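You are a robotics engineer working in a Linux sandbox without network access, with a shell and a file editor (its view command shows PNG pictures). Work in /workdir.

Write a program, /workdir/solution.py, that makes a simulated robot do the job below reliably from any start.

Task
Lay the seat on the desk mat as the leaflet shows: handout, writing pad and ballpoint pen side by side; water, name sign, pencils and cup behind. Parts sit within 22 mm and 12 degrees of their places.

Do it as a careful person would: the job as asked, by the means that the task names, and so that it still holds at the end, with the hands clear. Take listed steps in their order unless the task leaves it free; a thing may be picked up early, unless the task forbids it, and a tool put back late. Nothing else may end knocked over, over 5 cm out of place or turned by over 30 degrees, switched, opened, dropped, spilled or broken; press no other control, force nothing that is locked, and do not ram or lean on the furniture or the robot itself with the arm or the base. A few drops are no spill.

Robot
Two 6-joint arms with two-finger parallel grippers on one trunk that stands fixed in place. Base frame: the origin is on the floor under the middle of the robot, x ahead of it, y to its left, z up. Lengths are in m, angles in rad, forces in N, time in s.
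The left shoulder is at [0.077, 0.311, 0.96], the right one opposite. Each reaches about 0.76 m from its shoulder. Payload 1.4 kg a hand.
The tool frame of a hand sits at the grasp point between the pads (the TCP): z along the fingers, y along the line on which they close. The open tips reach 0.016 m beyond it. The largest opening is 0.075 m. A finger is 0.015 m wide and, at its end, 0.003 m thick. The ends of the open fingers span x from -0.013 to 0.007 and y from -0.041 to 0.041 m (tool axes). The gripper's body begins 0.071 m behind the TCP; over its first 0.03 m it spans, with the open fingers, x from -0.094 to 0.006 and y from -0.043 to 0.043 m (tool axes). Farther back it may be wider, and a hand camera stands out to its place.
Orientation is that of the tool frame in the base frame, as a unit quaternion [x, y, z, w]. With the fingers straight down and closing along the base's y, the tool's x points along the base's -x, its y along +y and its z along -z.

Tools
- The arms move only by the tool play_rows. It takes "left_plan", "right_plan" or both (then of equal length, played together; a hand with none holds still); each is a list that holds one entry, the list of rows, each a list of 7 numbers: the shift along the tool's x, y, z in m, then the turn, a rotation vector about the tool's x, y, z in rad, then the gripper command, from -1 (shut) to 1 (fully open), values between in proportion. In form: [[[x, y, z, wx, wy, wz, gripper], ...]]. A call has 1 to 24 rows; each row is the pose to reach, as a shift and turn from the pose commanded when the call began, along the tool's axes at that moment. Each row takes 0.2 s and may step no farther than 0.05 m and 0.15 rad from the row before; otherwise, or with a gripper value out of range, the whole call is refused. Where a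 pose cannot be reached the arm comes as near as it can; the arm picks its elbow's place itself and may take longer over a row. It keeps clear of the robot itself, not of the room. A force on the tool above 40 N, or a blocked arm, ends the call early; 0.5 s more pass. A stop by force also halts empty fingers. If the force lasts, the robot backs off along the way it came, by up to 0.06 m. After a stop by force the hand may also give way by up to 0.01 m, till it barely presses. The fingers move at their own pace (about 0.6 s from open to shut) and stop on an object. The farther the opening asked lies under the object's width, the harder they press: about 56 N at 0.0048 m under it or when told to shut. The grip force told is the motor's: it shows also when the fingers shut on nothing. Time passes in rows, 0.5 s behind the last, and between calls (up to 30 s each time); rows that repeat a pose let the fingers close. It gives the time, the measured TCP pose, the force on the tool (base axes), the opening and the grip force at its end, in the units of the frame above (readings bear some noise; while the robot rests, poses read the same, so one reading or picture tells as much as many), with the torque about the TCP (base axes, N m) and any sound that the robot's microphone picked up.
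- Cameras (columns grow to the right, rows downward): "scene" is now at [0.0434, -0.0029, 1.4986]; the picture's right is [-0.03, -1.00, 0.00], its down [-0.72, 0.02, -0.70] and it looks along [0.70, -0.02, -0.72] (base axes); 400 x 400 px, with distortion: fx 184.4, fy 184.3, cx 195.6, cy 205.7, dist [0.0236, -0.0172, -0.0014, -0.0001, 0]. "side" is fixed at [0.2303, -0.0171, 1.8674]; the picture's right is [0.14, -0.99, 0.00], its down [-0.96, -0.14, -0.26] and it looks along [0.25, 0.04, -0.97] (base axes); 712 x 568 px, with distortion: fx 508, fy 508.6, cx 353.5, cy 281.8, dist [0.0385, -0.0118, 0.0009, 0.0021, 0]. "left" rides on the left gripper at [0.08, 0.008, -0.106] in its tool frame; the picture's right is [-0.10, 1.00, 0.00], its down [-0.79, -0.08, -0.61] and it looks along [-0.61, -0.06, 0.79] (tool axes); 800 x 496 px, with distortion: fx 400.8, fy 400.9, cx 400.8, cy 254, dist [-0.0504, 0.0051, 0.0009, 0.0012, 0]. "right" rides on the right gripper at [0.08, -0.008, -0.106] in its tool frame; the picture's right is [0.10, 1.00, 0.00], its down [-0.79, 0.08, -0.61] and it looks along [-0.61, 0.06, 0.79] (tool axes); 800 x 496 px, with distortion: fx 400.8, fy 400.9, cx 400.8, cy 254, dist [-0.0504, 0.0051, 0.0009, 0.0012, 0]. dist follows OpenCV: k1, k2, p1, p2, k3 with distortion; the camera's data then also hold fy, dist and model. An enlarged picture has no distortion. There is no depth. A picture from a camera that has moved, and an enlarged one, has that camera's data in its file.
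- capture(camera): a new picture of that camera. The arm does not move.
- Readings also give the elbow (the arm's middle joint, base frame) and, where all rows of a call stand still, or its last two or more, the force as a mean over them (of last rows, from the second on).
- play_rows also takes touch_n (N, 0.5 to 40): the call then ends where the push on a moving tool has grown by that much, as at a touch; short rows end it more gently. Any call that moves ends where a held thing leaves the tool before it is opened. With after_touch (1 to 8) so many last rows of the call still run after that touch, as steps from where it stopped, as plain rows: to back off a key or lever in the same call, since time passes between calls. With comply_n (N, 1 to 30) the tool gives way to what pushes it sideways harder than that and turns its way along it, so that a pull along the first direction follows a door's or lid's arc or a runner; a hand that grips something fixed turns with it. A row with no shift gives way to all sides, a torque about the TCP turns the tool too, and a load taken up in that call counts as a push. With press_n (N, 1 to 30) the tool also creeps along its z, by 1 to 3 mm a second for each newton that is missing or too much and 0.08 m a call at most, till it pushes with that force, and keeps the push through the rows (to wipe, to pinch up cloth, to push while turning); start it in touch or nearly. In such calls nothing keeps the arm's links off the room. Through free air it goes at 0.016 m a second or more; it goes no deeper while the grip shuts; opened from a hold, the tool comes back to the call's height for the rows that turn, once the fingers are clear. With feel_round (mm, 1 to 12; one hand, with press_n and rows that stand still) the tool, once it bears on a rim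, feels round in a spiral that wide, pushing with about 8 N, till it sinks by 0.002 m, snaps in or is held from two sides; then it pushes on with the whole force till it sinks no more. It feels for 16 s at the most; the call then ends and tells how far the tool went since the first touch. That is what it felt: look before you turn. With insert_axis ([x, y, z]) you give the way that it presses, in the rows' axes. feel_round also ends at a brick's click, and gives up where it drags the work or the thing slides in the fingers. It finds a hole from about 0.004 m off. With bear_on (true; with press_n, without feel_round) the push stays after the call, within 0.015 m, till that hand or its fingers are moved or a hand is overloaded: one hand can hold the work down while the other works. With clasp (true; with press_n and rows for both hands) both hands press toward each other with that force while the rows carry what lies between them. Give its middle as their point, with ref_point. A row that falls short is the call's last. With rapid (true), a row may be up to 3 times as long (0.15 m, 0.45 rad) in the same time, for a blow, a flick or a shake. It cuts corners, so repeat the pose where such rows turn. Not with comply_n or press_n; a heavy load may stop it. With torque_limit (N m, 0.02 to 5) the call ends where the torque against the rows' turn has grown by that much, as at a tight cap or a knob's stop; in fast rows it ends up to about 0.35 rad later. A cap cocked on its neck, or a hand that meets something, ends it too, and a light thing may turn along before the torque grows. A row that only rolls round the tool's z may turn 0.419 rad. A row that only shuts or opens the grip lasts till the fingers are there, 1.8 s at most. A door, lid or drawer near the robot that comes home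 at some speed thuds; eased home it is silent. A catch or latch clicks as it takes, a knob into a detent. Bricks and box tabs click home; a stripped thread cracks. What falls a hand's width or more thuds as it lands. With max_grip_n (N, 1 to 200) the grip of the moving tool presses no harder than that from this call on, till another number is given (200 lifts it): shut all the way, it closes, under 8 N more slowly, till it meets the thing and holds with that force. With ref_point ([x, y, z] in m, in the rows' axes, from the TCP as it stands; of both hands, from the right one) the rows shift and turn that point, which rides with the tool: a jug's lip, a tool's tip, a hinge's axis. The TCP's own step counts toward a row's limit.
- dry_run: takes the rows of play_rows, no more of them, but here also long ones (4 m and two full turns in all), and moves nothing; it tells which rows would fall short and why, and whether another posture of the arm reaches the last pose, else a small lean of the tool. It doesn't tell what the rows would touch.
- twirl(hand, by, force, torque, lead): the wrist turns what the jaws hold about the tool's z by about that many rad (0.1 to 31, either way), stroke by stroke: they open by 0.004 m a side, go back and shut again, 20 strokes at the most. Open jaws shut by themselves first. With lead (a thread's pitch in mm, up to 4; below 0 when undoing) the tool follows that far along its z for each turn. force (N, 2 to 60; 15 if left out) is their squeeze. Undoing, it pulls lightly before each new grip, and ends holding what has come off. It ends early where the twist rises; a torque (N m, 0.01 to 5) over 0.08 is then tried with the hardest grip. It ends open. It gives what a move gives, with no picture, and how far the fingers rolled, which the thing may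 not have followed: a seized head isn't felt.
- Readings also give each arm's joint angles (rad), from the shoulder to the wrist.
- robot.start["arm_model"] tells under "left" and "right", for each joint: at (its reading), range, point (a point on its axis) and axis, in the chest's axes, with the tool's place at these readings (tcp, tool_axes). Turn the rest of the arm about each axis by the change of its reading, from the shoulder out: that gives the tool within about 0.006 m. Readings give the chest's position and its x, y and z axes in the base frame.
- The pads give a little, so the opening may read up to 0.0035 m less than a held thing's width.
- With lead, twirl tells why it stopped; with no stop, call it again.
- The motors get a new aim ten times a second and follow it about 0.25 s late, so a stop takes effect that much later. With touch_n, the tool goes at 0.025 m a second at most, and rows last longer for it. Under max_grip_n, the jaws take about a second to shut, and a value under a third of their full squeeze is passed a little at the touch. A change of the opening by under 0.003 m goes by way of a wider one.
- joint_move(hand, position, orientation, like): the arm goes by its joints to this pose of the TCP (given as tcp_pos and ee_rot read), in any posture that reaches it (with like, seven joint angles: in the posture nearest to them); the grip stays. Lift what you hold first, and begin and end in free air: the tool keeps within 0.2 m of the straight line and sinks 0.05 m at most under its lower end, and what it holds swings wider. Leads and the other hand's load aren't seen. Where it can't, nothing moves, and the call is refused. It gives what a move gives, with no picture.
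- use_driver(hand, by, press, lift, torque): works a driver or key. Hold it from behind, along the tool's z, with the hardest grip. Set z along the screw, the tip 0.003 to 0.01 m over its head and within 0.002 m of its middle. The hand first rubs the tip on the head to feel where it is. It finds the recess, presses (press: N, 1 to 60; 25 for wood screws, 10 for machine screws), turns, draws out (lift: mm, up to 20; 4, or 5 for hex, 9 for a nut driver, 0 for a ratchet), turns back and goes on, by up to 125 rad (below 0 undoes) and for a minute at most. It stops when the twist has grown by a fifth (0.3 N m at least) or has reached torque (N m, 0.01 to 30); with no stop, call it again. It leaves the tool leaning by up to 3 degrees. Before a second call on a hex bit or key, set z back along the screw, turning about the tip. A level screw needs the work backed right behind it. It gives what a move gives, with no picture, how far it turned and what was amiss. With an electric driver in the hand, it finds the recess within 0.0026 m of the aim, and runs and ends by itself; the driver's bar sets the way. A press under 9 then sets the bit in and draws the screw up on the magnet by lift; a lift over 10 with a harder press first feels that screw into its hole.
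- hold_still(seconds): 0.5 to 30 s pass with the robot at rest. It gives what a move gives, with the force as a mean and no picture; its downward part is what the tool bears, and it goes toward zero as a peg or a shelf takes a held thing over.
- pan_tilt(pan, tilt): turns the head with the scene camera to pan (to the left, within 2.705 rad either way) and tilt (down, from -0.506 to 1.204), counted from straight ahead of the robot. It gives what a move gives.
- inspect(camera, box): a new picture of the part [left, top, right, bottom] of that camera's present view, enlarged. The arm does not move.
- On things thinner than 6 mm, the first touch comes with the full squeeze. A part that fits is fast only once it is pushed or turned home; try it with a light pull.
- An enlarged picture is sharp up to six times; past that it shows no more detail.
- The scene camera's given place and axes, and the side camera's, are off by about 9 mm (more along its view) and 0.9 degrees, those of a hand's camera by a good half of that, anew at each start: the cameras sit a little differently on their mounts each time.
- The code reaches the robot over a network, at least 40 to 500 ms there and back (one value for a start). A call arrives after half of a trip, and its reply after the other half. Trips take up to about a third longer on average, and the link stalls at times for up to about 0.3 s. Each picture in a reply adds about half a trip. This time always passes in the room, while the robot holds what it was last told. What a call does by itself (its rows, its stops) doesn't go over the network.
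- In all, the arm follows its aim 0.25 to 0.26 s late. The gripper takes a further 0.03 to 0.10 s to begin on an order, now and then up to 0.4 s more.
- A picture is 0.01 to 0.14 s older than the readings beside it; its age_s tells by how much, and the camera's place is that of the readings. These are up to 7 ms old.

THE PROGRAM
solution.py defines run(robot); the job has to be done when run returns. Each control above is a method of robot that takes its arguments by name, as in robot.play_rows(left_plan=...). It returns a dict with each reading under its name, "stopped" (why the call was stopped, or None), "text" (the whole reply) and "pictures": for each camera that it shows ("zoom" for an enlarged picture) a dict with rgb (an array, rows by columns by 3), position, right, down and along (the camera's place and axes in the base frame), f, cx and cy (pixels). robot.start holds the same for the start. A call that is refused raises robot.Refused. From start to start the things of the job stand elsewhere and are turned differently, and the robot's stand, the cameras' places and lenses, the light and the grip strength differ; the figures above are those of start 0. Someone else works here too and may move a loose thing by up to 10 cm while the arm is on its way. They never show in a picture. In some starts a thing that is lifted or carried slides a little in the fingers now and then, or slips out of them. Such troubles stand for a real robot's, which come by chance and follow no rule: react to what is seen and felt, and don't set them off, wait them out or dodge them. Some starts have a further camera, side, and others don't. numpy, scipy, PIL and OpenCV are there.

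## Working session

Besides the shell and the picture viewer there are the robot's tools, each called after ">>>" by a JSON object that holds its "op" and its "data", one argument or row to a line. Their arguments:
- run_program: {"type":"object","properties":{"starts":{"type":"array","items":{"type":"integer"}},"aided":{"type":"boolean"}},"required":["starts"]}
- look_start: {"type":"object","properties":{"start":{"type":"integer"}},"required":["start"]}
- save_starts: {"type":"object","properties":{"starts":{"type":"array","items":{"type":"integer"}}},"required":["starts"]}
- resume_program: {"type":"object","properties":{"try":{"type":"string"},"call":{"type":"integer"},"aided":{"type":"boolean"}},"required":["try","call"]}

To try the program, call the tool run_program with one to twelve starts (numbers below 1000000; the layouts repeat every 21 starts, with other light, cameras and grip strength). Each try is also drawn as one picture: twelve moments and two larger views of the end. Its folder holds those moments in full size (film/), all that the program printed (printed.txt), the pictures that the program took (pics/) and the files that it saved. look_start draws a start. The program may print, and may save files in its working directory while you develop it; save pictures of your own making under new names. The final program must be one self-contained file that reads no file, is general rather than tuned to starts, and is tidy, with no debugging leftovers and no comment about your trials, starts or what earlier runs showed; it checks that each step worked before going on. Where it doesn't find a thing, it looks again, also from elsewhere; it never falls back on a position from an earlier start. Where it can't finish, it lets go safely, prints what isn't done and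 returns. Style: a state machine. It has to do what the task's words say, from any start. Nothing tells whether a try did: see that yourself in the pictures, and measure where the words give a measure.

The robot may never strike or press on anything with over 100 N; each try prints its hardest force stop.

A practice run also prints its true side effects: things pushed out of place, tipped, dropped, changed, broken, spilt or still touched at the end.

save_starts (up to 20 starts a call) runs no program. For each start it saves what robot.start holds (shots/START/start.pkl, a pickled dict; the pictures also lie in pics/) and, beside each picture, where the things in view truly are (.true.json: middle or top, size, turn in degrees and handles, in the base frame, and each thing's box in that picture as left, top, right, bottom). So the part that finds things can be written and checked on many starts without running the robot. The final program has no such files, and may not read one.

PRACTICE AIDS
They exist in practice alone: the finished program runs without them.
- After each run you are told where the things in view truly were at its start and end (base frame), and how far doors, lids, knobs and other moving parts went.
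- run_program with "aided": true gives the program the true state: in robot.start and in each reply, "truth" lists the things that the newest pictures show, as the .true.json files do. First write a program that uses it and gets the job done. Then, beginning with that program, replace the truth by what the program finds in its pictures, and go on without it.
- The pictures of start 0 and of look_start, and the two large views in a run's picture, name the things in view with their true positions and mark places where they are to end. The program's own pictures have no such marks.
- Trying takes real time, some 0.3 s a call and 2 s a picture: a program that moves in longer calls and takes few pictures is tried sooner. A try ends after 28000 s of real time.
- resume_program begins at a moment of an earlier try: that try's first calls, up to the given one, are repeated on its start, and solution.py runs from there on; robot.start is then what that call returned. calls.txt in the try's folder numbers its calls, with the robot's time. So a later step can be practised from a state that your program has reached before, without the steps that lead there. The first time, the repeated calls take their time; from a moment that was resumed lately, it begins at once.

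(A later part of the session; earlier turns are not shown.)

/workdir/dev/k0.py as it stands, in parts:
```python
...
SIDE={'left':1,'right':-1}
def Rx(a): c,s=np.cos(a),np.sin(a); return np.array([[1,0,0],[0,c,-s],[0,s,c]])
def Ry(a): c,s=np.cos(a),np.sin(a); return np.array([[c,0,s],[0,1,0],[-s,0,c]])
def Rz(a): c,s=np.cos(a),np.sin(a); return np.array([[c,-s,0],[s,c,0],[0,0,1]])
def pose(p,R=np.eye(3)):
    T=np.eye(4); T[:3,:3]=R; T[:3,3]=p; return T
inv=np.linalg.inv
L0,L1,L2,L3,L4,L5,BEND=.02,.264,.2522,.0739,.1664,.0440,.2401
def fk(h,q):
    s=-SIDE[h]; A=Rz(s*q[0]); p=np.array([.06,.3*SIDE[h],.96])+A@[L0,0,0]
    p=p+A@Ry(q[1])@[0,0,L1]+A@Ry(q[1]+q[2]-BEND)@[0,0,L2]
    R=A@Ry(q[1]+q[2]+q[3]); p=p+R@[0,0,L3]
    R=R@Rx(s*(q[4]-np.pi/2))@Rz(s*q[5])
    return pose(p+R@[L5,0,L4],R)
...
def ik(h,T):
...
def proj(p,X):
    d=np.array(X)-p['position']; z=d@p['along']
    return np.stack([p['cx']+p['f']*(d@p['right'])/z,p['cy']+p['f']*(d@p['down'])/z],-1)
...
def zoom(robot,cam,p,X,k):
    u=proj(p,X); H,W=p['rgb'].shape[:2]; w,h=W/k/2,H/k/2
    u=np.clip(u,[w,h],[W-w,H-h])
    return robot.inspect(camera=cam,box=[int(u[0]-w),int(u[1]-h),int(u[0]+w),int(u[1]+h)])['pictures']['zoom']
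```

```bash
cd /workdir; ls -l --time-style=full-iso runs/007*/e2.pkl; cat > dev/v2.py <<'E'
import sys; sys.path.insert(0,'dev')
from k0 import *
O=pickle.load(open('runs/007_start112/e2.pkl','rb'))
c=O['mat']; X=c+np.array([[1,1,0],[1,-1,0],[-1,-1,0],[-1,1,0]])*[.165,.21,0]
ims=[]
for v in O['views'][::5]:
    im=v['pic']['rgb'][...,::-1].copy(); cv2.polylines(im,[proj(v['pic'],X).astype('i4')],True,(0,0,255),2); ims.append(cv2.resize(im,None,fx=.6,fy=.6,interpolation=cv2.INTER_AREA))
cv2.imwrite('pics/a.png',np.vstack([np.hstack(ims[i:i+3]) for i in (0,3,6)]))
np.set_printoptions(suppress=True,linewidth=200)
for v in O['views'][::3]: print(np.sign(v['qc']-v['q0']).astype(int),((v['qc']-v['q'])*1e3).round(),((v['qe']-v['q'])*1e3).round(),((fk(v['h'],v['qc'])-v['T'])[:3,3]*1e3).round(1),v['F'])
E
python dev/v2.py
```

```text
-rw-r--r-- 1 agent agent 62472767 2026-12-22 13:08:06.977596475 +0000 runs/007_start1010/e2.pkl
-rw-r--r-- 1 agent agent 62472767 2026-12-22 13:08:57.873594190 +0000 runs/007_start112/e2.pkl
-rw-r--r-- 1 agent agent 62472767 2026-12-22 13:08:30.169595434 +0000 runs/007_start4/e2.pkl
[ 1  1 -1  1 -1  1] [ 3. -6. -0.  8. -3.  5.] [-2.  2.  0.  0.  0.  0.] [-3.1 -0.8  2. ] [-1.8, 0.9, -0.3]
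[ 1  1 -1  1  1 -1] [ 3. -2.  2.  6.  3.  3.] [ 0.  0.  0.  0.  0. -1.] [-1.7 -0.   0.8] [-0.1, -0.3, 0.9]
[ 1 -1  1  1  1  1] [  2.   5. -15.  11.   4.   2.] [ 0. -2.  2. -2.  0. -4.] [ 0.8 -0.7  2.5] [-0.1, 0.4, -0.3]
[ 1  1 -1 -1  1  1] [-6.  3. -4.  1.  1. -2.] [-1. -2.  2. -1.  2.  1.] [ 1.5  2.1 -0.4] [-3.3, 1.1, -2.1]
[-1  1 -1  1 -1 -1] [-2.  6. -6.  8. -6. -3.] [0. 0. 0. 0. 0. 0.] [-0.6  0.1  0.1] [-2.2, 1.7, -1.0]
[-1 -1  1 -1 -1 -1] [-3. -0.  2. -2. -6. -1.] [0. 0. 0. 0. 0. 0.] [ 0.  -0.2 -0.5] [1.0, -1.0, 1.2]
[ 1  1 -1  1  1  1] [ 0.  5. -5. -1.  3.  1.] [ 0.  0. -3.  2.  0. -2.] [ 1.3 -1.  -0.4] [0.9, -2.5, 1.8]
[ 1 -1  1 -1  1  1] [-1.  3. -7.  1.  3.  2.] [0. 0. 0. 0. 0. 0.] [ 1.6 -0.5  1.2] [2.6, -2.1, 1.9]
[ 1  1 -1  1  1 -1] [  2.  19. -21.   8.   5.  -3.] [0. 0. 0. 0. 0. 0.] [ 1.8  2.2 -0.8] [-1.1, -3.6, -0.8]
[ 1 -1  1 -1  1  1] [17.  1. -5.  6.  8. 14.] [ 0.  0.  0.  0. -2.  0.] [-2.2  2.   1.4] [0.9, 1.1, 0.6]
[-1  1  1 -1 -1 -1] [  3.  11. -16.   8.  -3.   1.] [0. 0. 0. 0. 0. 2.] [1.7 1.5 1.3] [0.1, -0.3, 1.9]
[-1  1 -1 -1 -1 -1] [-1.  3. -4. -1. -3. -6.] [-2.  0.  0.  2.  2. -1.] [ 1.1  0.4 -0.3] [-2.0, -0.1, 0.2]
[ 1 -1  1  1  1  1] [ 8. -0. -3.  4.  3. 12.] [0. 0. 0. 0. 2. 0.] [-2.4  1.7  0.5] [2.3, 0.9, 1.3]
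[ 1  1 -1 -1  1 -1] [-2. -1.  2. -3.  5. -3.] [-4.  0.  2.  0. -2.  0.] [ 1.1 -0.5 -0. ] [-0.6, -2.0, 0.1]
[-1 -1  1  1 -1 -1] [ 6. -1.  4. -1. -0.  5.] [ 0. -2.  2.  0.  2.  2.] [-1.4  1.5 -0.7] [-1.2, -0.4, -0.5]
```

View /workdir/pics/a.png

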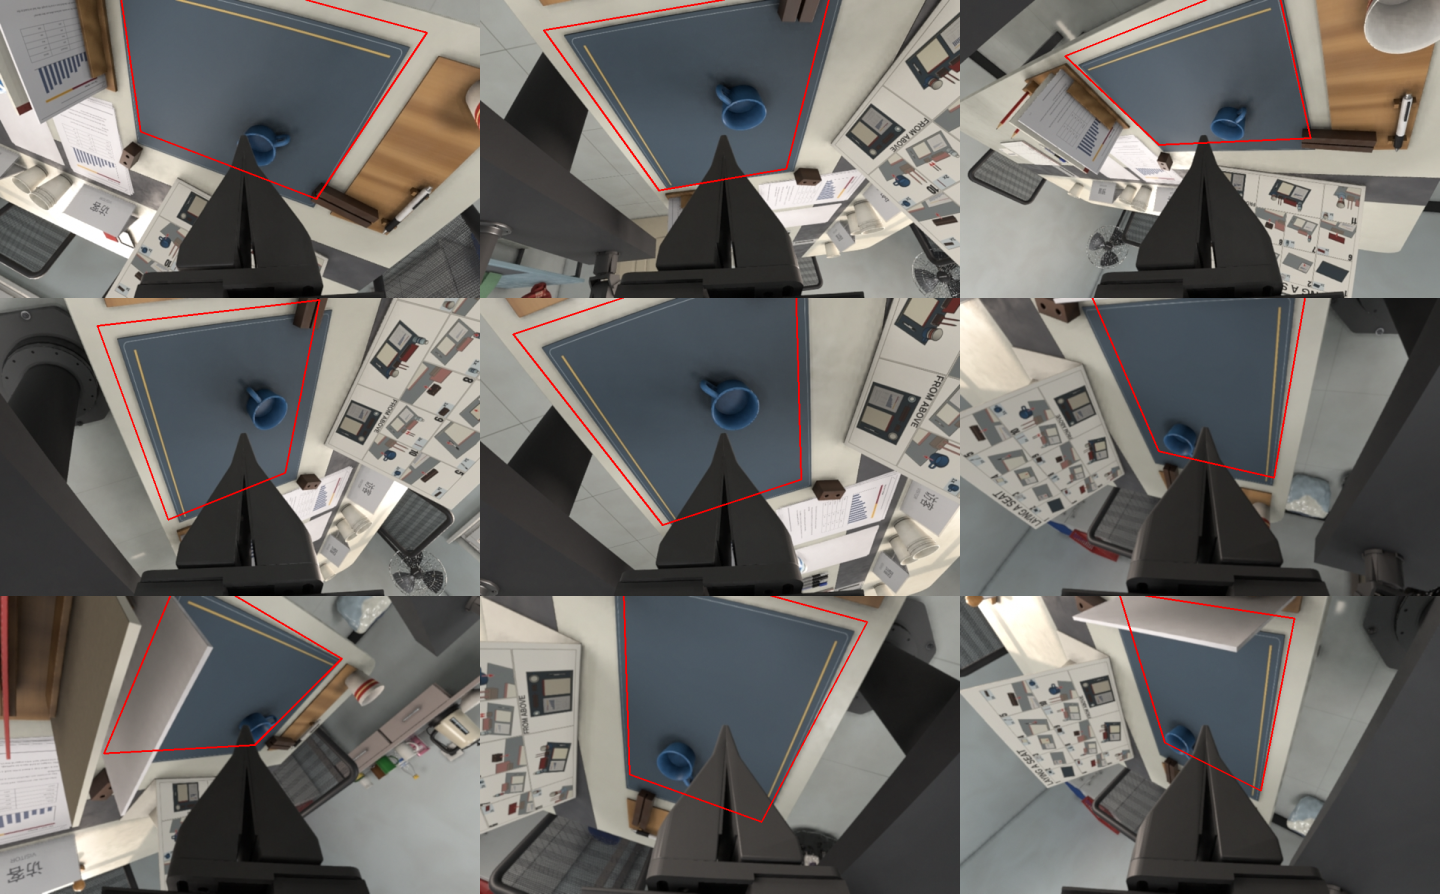

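```bash
cd /workdir
cat > dev/c1.py <<'E'
import sys; sys.path.insert(0,'dev')
from k0 import *
from scipy.optimize import least_squares
np.set_printoptions(suppress=True,linewidth=200,precision=2)
def campose(p): return pose(p['position'],Rot.from_matrix(np.stack([p['right'],p['down'],p['along']],1)).as_matrix())
def project(p,T,X):
    c=(X-T[:3,3])@T[:3,:3]; z=np.maximum(c[:,2],1e-3); x,y=c[:,0]/z,c[:,1]/z; k1,k2,p1,p2,_=p.get('dist',[0]*5); r=np.minimum(x*x+y*y,3); d=1+k1*r+k2*r*r
    return np.stack([p['cx']+p['f']*(x*d+2*p1*x*y+p2*(r+2*x*x)),p['cy']+p.get('fy',p['f'])*(y*d+p1*(r+2*y*y)+2*p2*x*y)],1)
def tw(v): return pose(v[:3],Rot.from_rotvec(v[3:]).as_matrix())
def lg(T): return np.r_[T[:3,3],Rot.from_matrix(T[:3,:3]).as_rotvec()]
def fit(p,c):
    T=campose(p); im=p['rgb'].astype('f4'); C=c+np.array([[1,1,0],[1,-1,0],[-1,-1,0],[-1,1,0]])*[.165,.21,0]
    X=[];D=[];N=[];S=[]
    for i in range(4):
        a,b=C[i],C[(i+1)%4]; n=(a+b)/2-c; n/=np.linalg.norm(n)
        for t in np.linspace(.01,.99,70): X.append(a+(b-a)*t-[0,0,.003*((T[:3,3]-a)@n>0)]); D.append(b-a); N.append(n); S.append(i)
    X,D,N,S=map(np.array,(X,D,N,S)); T0=T; v=np.zeros(6)
    for rng in (45,10,4):
        u=project(p,T,X); d=project(p,T,X+D*1e-3)-u; n=d[:,::-1]*[1,-1]; n/=np.linalg.norm(n,axis=1)[:,None]
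        n*=np.sign(((project(p,T,X+N*1e-3)-u)*n).sum(1))[:,None]
        s=np.arange(-rng-3,rng+3.1,.5); q=(u[:,None]+n[:,None]*s[:,None]).astype('f4')
        P=cv2.remap(im,q[...,0],q[...,1],cv2.INTER_CUBIC,borderValue=(np.nan,)*3); g=P.mean(2)
        I=P[:,:-12]; sc=(g[:,8:-4]-g[:,4:-8]); ok=(I[...,2]>1.12*I[...,0])&(I[...,2]>35)&(g[:,12:]>1.5*g[:,:-12])
        k=np.argmax(np.nan_to_num(sc*ok)[:,1:-1],1)+1; i=np.arange(len(k)); a,b,cc=sc[i,k-1],sc[i,k],sc[i,k+1]
        good=ok[i,k]&(b>15)&(b>=a)&(b>=cc); off=s[6:-6][k]+.25*(a-cc)/(a-2*b+cc-1e-9)
        if rng>20:
            for j in range(4):
                m=np.where(good&(S==j))[0]
                if len(m)<8: good[m]=False; continue
                t=u[m]@(d[m[0]]/np.linalg.norm(d[m[0]])); best=None
                for sl in np.linspace(-.15,.15,61):
                    e=off[m]-sl*t; I2=np.abs(e[:,None]-e)<1.5; b2=I2[I2.sum(1).argmax()]
                    if best is None or b2.sum()>best.sum(): best=b2
                good[m[~best]]=False
        U=u+n*off[:,None]
        f=lambda v: np.r_[((project(p,T0@tw(v),X[good])-U[good])*n[good]).sum(1),v/[.03,.03,.03,.2,.2,.2]]
        r=least_squares(f,v,loss='soft_l1' if rng>20 else 'cauchy',f_scale=1 if rng>5 else .4); v=r.x; T=T0@tw(v)
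    inl=np.abs(r.fun[:-6])<.8
    return T,r.jac.T@r.jac,[int(inl[S[good]==j].sum()) for j in range(4)],np.median(np.abs(r.fun))
if __name__=='__main__':
    A={}
    for s in (4,112,1010):
        O=pickle.load(open(f'runs/007_start{s}/e2.pkl','rb'))
        for i,v in enumerate(O['views']):
            T,H,n,e=fit(v['pic'],O['mat']); T0=campose(v['pic'])
            A.setdefault((s,v['h']),[]).append(dict(T=T,H=H,n=n,T0=T0,tool=v['T'],q=v['q'],q0=v['q0'],qc=v['qc']))
            if s==112 and i%4==0: print(n,round(e,2),lg(inv(T0)@T)*1e3,np.sqrt(np.diag(inv(H)))*1e3)
    pickle.dump(A,open('dev/cal.pkl','wb'))
E
python dev/c1.py; cat > dev/c2.py <<'E'
from c1 import *
A=pickle.load(open('dev/cal.pkl','rb'))
def frames(h,q):
    s=-SIDE[h]; A=Rz(s*q[0]); p1=np.array([.06,.3*SIDE[h],.96]); p2=p1+A@[L0,0,0]
    p3=p2+A@Ry(q[1])@[0,0,L1]; p4=p3+A@Ry(q[1]+q[2]-BEND)@[0,0,L2]
    R=A@Ry(q[1]+q[2]+q[3]); p5=p4+R@[0,0,L3]; R6=R@Rx(s*(q[4]-np.pi/2))
    return [p1,p2,p3,p4,p5,p5],[s*A[:,2],A[:,1],A[:,1],A[:,1],s*R[:,0],s*R6[:,2]],p5+R6[:,2]*.07
def grav(h,q):
    P,Ax,g=frames(h,q); M=[((P[1]+P[2])/2,1.47,1),((P[2]+P[3])/2,.98,2),(P[4],.47,3),(g,1.1,4)]
    return np.array([sum(np.cross(c-P[j],[0,0,-9.81*m])@Ax[j] for c,m,k in M if k>=j) for j in range(6)])
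for (s,h),V in A.items():
    V=[v for v in V if sorted(v['n'])[1]>8]
    for v in V: v['qq']=ik(h,v['tool']); v['g']=grav(h,v['qq']); v['W']=np.linalg.cholesky(inv(inv(v['H'])*2+np.diag([3e-4]*3+[1e-3]*3)**2)).T
    for mode in ('off','sag','lash','both'):
        def err(x,v):
            q=v['qq']+x[:6]
            if mode in('sag','both'): q=q+x[12:18]*v['g']
            if mode in('lash','both'): q=q+x[18:24]*np.where(np.abs(v['g'])>.03,np.sign(v['g']),-np.sign(v['qc']-v['q0']))
            return lg(inv(fk(h,q)@inv(v['tool'])@v['T0']@tw(x[6:12]))@v['T'])
        sig=np.r_[[.05]*6,[.005]*3,[.01]*3,[.02]*12]
        r=least_squares(lambda x:np.concatenate([v['W']@err(x,v) for v in V]+[x/sig]),np.zeros(24),loss='soft_l1')
        E=np.array([err(r.x,v) for v in V if min(v['n'])>8])
        print(s,h,mode,len(V),'cost',round(r.cost,1),'rms',np.sqrt((E**2).mean(0))*1e3)
        if mode=='both': print((r.x*1e3).reshape(2,12).round(1))
E
python dev/c2.py
```

```text
[29, 54, 36, 57] 0.05 [-0.15  1.13 -0.12 42.87 16.63 13.52] [1.44 0.64 0.26 1.5  2.52 1.57]
[33, 11, 35, 9] 0.33 [ 30.07 -30.18 -11.78 -37.74  -9.65  30.28] [3.32 3.19 0.78 5.97 5.73 3.2 ]
[32, 51, 70, 55] 0.06 [ -2.87  -0.35   0.99  24.11 -11.54 -24.66] [1.4  1.13 0.45 2.11 2.51 0.86]
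[32, 68, 7, 53] 0.05 [ 2.09  2.22 -1.31 46.47  9.55 10.02] [1.21 0.78 0.4  1.73 2.37 1.09]
[38, 8, 49, 10] 0.12 [-18.73 -23.55 -15.44   6.37  32.96  40.78] [1.82 2.65 0.62 5.5  3.08 2.49]
[58, 22, 69, 35] 0.07 [  3.27 -10.98  -1.14  -3.44 -48.36 -27.21] [1.47 1.15 0.19 2.43 2.75 2.67]
[45, 64, 42, 8] 0.24 [  6.03 -31.25 -12.15  -1.34 -36.68  -3.97] [1.64 1.81 0.59 3.28 3.18 1.59]
[37, 24, 45, 8] 0.26 [ 14.36 -26.45 -10.08  11.29 -42.53 -10.08] [2.72 2.87 0.58 5.88 5.   2.34]
[21, 51, 70, 47] 0.14 [-30.66 -16.91 -16.61  18.16  18.13  61.84] [1.37 2.89 1.06 4.18 2.37 1.92]
[53, 64, 69, 33] 0.07 [-3.21 -5.29  6.3  45.68  6.85 34.42] [1.44 2.   0.28 3.69 2.46 1.24]
[64, 8, 70, 13] 0.07 [  0.17 -10.49   5.35  33.02  19.84  27.03] [1.89 1.29 1.2  2.24 2.78 2.77]
4 left off 0 cost 0.0 rms nan
4 left sag 0 cost 0.0 rms nan
4 left lash 0 cost 0.0 rms nan
4 left both 0 cost 0.0 rms nan
[[0. 0. 0. 0. 0. 0. 0. 0. 0. 0. 0. 0.]
 [0. 0. 0. 0. 0. 0. 0. 0. 0. 0. 0. 0.]]
4 right off 20 cost 324.8 rms [2.57 2.17 1.49 5.   4.22 4.09]
4 right sag 20 cost 300.5 rms [2.53 1.41 0.64 3.94 4.26 3.26]
4 right lash 20 cost 315.3 rms [2.55 2.31 1.45 5.09 4.35 3.99]
4 right both 20 cost 276.8 rms [2.61 1.55 0.56 4.01 4.77 3.43]
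[[ -1.1  26.7 -51.5  59.7  24.5 -44.6  -0.2  -4.5   2.    4.6  -4.2  -4.8]
 [ -0.   -2.2   6.9 -12.8 -28.4   0.   -0.6   3.8  -6.   -9.4   2.6  -0.7]]
112 left off 22 cost 534.5 rms [ 9.08  8.43  4.45 17.37 12.83  4.18]
112 left sag 22 cost 490.2 rms [ 9.04  8.36  4.66 17.16 13.    4.31]
112 left lash 22 cost 524.5 rms [ 8.52  8.79  4.68 17.85 12.19  3.98]
112 left both 22 cost 488.5 rms [ 8.92  8.37  4.64 17.13 12.92  4.22]
[[-12.1  27.8 -96.1  65.9  -3.8 -24.3   0.   -6.5   4.3   0.5   0.5   1.4]
 [  0.   -1.5  12.7 -14.3 -22.1  -0.   -0.5   4.   -7.6   0.6   1.    0. ]]
112 right off 22 cost 669.0 rms [14.25  9.79  7.43 19.07 14.99 11.03]
112 right sag 22 cost 655.4 rms [13.82 10.21  7.69 20.5  14.53 10.65]
112 right lash 22 cost 662.9 rms [14.27  9.8   7.45 19.2  15.85 10.94]
112 right both 22 cost 649.3 rms [13.94 10.12  7.55 20.09 15.41 10.8 ]
[[  1.9  60.7  -0.5  19.7  -1.8  29.3  -7.   -4.9 -10.3 -11.9  -3.5   1.1]
 [ -0.   -1.5  -2.1  -8.8 -25.6  -0.   -2.3   6.5  -0.1   3.    2.3  -0.8]]
1010 left off 20 cost 411.4 rms [ 8.56  4.93  2.71 12.27 11.94  5.65]
1010 left sag 20 cost 407.7 rms [ 8.44  4.69  2.79 12.2  12.27  5.84]
1010 left lash 20 cost 410.5 rms [ 8.51  4.9   2.69 12.37 11.81  5.76]
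1010 left both 20 cost 407.1 rms [ 8.41  4.67  2.79 12.11 12.14  5.97]
[[ -1.6   5.  -38.5  15.3   3.   10.7  -2.4   1.4  -5.   -2.7  11.3  10.5]
 [ -0.    0.3   6.5  -3.8  -5.1   0.   -0.    0.8  -5.    2.4   0.2   0.5]]
1010 right off 21 cost 199.8 rms [1.66 1.66 0.9  2.55 2.97 1.88]
1010 right sag 21 cost 193.0 rms [1.33 1.81 0.71 2.97 2.56 1.52]
1010 right lash 21 cost 193.7 rms [1.6  1.78 0.93 3.03 2.85 1.73]
1010 right both 21 cost 188.0 rms [1.26 1.72 0.76 2.8  2.2  1.45]
[[ 10.4  -8.6  24.6 -35.7  13.3 -18.7   2.9   2.   -1.4   0.3   1.1  -1.6]
 [ -0.    0.6  -1.5   1.6  -3.3   0.    0.2  -1.4   3.6   2.    1.9   0.5]]/workdir/dev/c2.py:23: RuntimeWarning: Mean of empty slice.
  print(s,h,mode,len(V),'cost',round(r.cost,1),'rms',np.sqrt((E**2).mean(0))*1e3)
numpy/_core/_methods.py:144: RuntimeWarning: invalid value encountered in scalar divide
  ret = ret.dtype.type(ret / rcount)
```

```bash
cd /workdir; python - <<'E'
s=open('dev/c1.py').read()
s=s.replace("def fit(p,c):\n    T=campose(p); im=p['rgb'].astype('f4');","def fit(p,c,T=None):\n    RN=(45,10,4) if T is None else (6,3); T=campose(p) if T is None else T; im=p['rgb'].astype('f4'); g=im.mean(2); w=np.median(im[(g>np.percentile(g,70))&(g<230)],0); im*=w.mean()/w;")
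s=s.replace("for rng in (45,10,4)","for rng in RN").replace("good[m[~best]]=False","good[m[~best|(best.sum()<15)]]=False")
s=s.replace("fit(v['pic'],O['mat'])","fit(v['pic'],O['mat'],PR.get((s,v['h'],i%22)))").replace("    A={}\n","    A={}; import os; PR=pickle.load(open('dev/pr.pkl','rb')) if os.path.exists('dev/pr.pkl') else {}\n").replace("if s==112 and","if 0 and")
open('dev/c1.py','w').write(s)
s=open('dev/c2.py').read()
s=s.replace("for (s,h),V in A.items():\n    V=[v for v in V if sorted(v['n'])[1]>8]\n","PR={}\nfor (s,h),V in A.items():\n")
s=s.replace("    for mode in","    V0=V; V=[v for v in V if sorted(v['n'])[1]>12]\n    for mode in")
s+="""    for i,v in enumerate(V0): PR[s,h,i]=v['T']@inv(tw(err(r.x,v)))
pickle.dump(PR,open('dev/pr.pkl','wb'))
"""
open('dev/c2.py','w').write(s)
E
rm -f dev/pr.pkl; for i in 1 2; do python dev/c1.py; python dev/c2.py >/dev/null; done;  python dev/c1.py; python dev/c2.py
```

```text
4 left off 22 cost 113.7 rms [2.34 1.75 0.52 2.84 3.68 3.92]
4 left sag 22 cost 100.1 rms [1.57 2.21 0.56 3.87 3.06 3.53]
4 left lash 22 cost 87.6 rms [2.   1.99 0.67 2.93 3.08 3.74]
4 left both 22 cost 78.1 rms [1.37 2.48 0.63 4.39 3.05 3.03]
[[  4.4  17.8 -38.7  26.5  30.9 -38.1   4.2   7.5  -0.2  -7.   -1.5  -1.9]
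 [  0.   -0.4   4.2  -0.   -1.4  -0.    2.4   2.7  -5.    3.8  -0.1   1. ]]
4 right off 22 cost 167.2 rms [3.38 2.16 1.64 5.36 3.27 3.27]
4 right sag 22 cost 91.1 rms [2.75 2.24 0.74 5.21 4.36 2.57]
4 right lash 22 cost 153.7 rms [3.14 2.07 1.75 4.82 4.58 3.07]
4 right both 22 cost 83.4 rms [2.79 2.04 0.68 4.62 4.9  2.7 ]
[[ -2.3  34.6 -73.1  42.6  24.8 -45.1   0.9  -3.6  -0.1   3.3  -4.8  -5.7]
 [ -0.   -2.1  10.8 -14.6 -23.6   0.   -0.2   4.7  -7.    3.6   1.4   0.2]]
112 left off 22 cost 134.0 rms [2.37 1.8  1.35 3.93 2.77 3.1 ]
112 left sag 22 cost 86.6 rms [2.19 1.66 0.85 4.19 3.19 3.58]
112 left lash 22 cost 122.3 rms [2.17 1.72 1.38 3.18 2.68 2.73]
112 left both 22 cost 81.0 rms [2.29 1.63 0.81 4.08 3.23 3.28]
[[-17.1  31.  -37.4  65.7  -5.  -27.6  -1.5  -6.4   5.7   0.4   0.6   4.1]
 [  0.   -1.7   0.3  -0.7 -12.5   0.    0.8   4.3  -4.9   2.1   0.    1.4]]
112 right off 21 cost 73.3 rms [1.98 1.83 1.41 2.72 3.18 2.93]
112 right sag 21 cost 58.6 rms [1.75 2.03 1.3  3.73 3.   3.15]
112 right lash 21 cost 70.1 rms [1.92 1.89 1.41 2.77 3.12 2.61]
112 right both 21 cost 54.4 rms [1.71 2.11 1.35 3.48 2.79 2.89]
[[-21.1  26.2 -26.9  33.5 -16.2   8.6  -2.3  -2.4   6.3   2.   -6.8  -2.6]
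 [ -0.   -0.4   2.7   3.7  -8.2  -0.    0.7   3.8  -3.9   4.6   1.6   0.8]]
1010 left off 21 cost 58.3 rms [1.24 1.22 0.61 3.09 2.62 1.79]
1010 left sag 21 cost 55.9 rms [1.15 1.09 0.6  2.89 2.5  1.67]
1010 left lash 21 cost 57.3 rms [1.23 1.23 0.6  3.11 2.51 1.71]
1010 left both 21 cost 54.7 rms [1.11 1.09 0.59 2.82 2.45 1.61]
[[ -4.8   5.7 -16.2  12.7   1.3   8.2  -2.7   1.5  -4.3  -2.1  10.6  10.5]
 [  0.   -0.    2.2   1.7  -4.8   0.    0.4   0.9  -2.5   2.    0.5   0.5]]
1010 right off 22 cost 56.3 rms [1.39 1.66 0.75 2.95 2.82 1.57]
1010 right sag 22 cost 42.0 rms [1.14 1.63 0.54 3.13 2.32 1.62]
1010 right lash 22 cost 50.9 rms [1.37 1.76 0.75 3.16 2.7  1.56]
1010 right both 22 cost 37.1 rms [1.11 1.6  0.56 2.94 2.06 1.56]
[[ 10.5 -16.   23.7 -34.7  13.  -18.1   2.8   2.4   0.2   2.5   0.9  -2. ]
 [ -0.    1.   -0.8   2.6  -1.5   0.    0.2  -2.5   3.5   1.5   1.6   0.9]]
```

```bash
cd /workdir
cat > dev/v3.py <<'E'
from k0 import *
import json,glob
def load(f):
    p=json.load(open(f[:-4]+'.json')); p={k:np.array(v) if isinstance(v,list) else v for k,v in p.items()}; p['rgb']=cv2.imread(f)[...,::-1].copy(); return p
def stitch(T):
    f=T[0]['f']; x0=min(-t['cx']*f/t['f'] for t in T); y0=min(-t['cy']*f/t['f'] for t in T); im=np.zeros((790,1970,3),'u1')
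    for t in T:
        k=f/t['f']; cv2.warpAffine(t['rgb'],np.array([[k,0,-k*t['cx']-x0],[0,k,-k*t['cy']-y0]]),im.shape[1::-1],im,borderMode=cv2.BORDER_TRANSPARENT)
    return dict(T[0],rgb=im,cx=-x0,cy=-y0)
if __name__=='__main__':
    ims=[]
    for d in ('006_start4','006_start112','007_start1010'):
        T=[load(f) for f in sorted(glob.glob(f'runs/{d}/pics/*zoom.png'))]; m=stitch(T); ims.append(m['rgb'][60:700,150:1900,::-1])
        p=load(sorted(glob.glob(f'runs/{d}/pics/*scene.png'))[-1])
        K=np.array([[p['f'],0,p['cx']],[0,p['fy'],p['cy']],[0,0,1]]); K2=np.array([[m['f'],0,m['cx']],[0,m['f'],m['cy']],[0,0,1]])
        a,b=cv2.initUndistortRectifyMap(K,p['dist'],None,K2,(1970,790),cv2.CV_32FC1); up=cv2.remap(p['rgb'],a,b,cv2.INTER_CUBIC).mean(2).astype('f4')
        g=cv2.GaussianBlur(m['rgb'].mean(2).astype('f4'),(0,0),3.5)
        print([t['f'] for t in T[:5]],[cv2.findTransformECC(g[20:-20,x:x+400],up[20:-20,x:x+400],np.eye(2,3,dtype='f4'),cv2.MOTION_TRANSLATION)[1][:,2].round(2) for x in (300,700,1100,1500)])
    cv2.imwrite('pics/a.png',cv2.resize(np.vstack(ims),None,fx=.8,fy=.8,interpolation=cv2.INTER_AREA))
E
python dev/v3.py
```

```text
[1253.3, 1250.1, 1246.9, 1251.7, 1253.3] [array([-1.98, -2.54], dtype=float32), array([-2.12, -2.35], dtype=float32), array([-2.19, -2.52], dtype=float32), array([-1.77, -2.23], dtype=float32)]
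[1074.7, 1071.6, 1068.6, 1073.1, 1071.6] [array([-2.31, -2.55], dtype=float32), array([-2.03, -3.11], dtype=float32), array([-2.09, -2.85], dtype=float32), array([-0.68, -2.16], dtype=float32)]
[1106.8, 1103.8, 1100.8, 1103.8, 1105.2] [array([-1.77, -2.22], dtype=float32), array([-2.06, -2.83], dtype=float32), array([-1.74, -2.98], dtype=float32), array([-1.23, -2.65], dtype=float32)]
```

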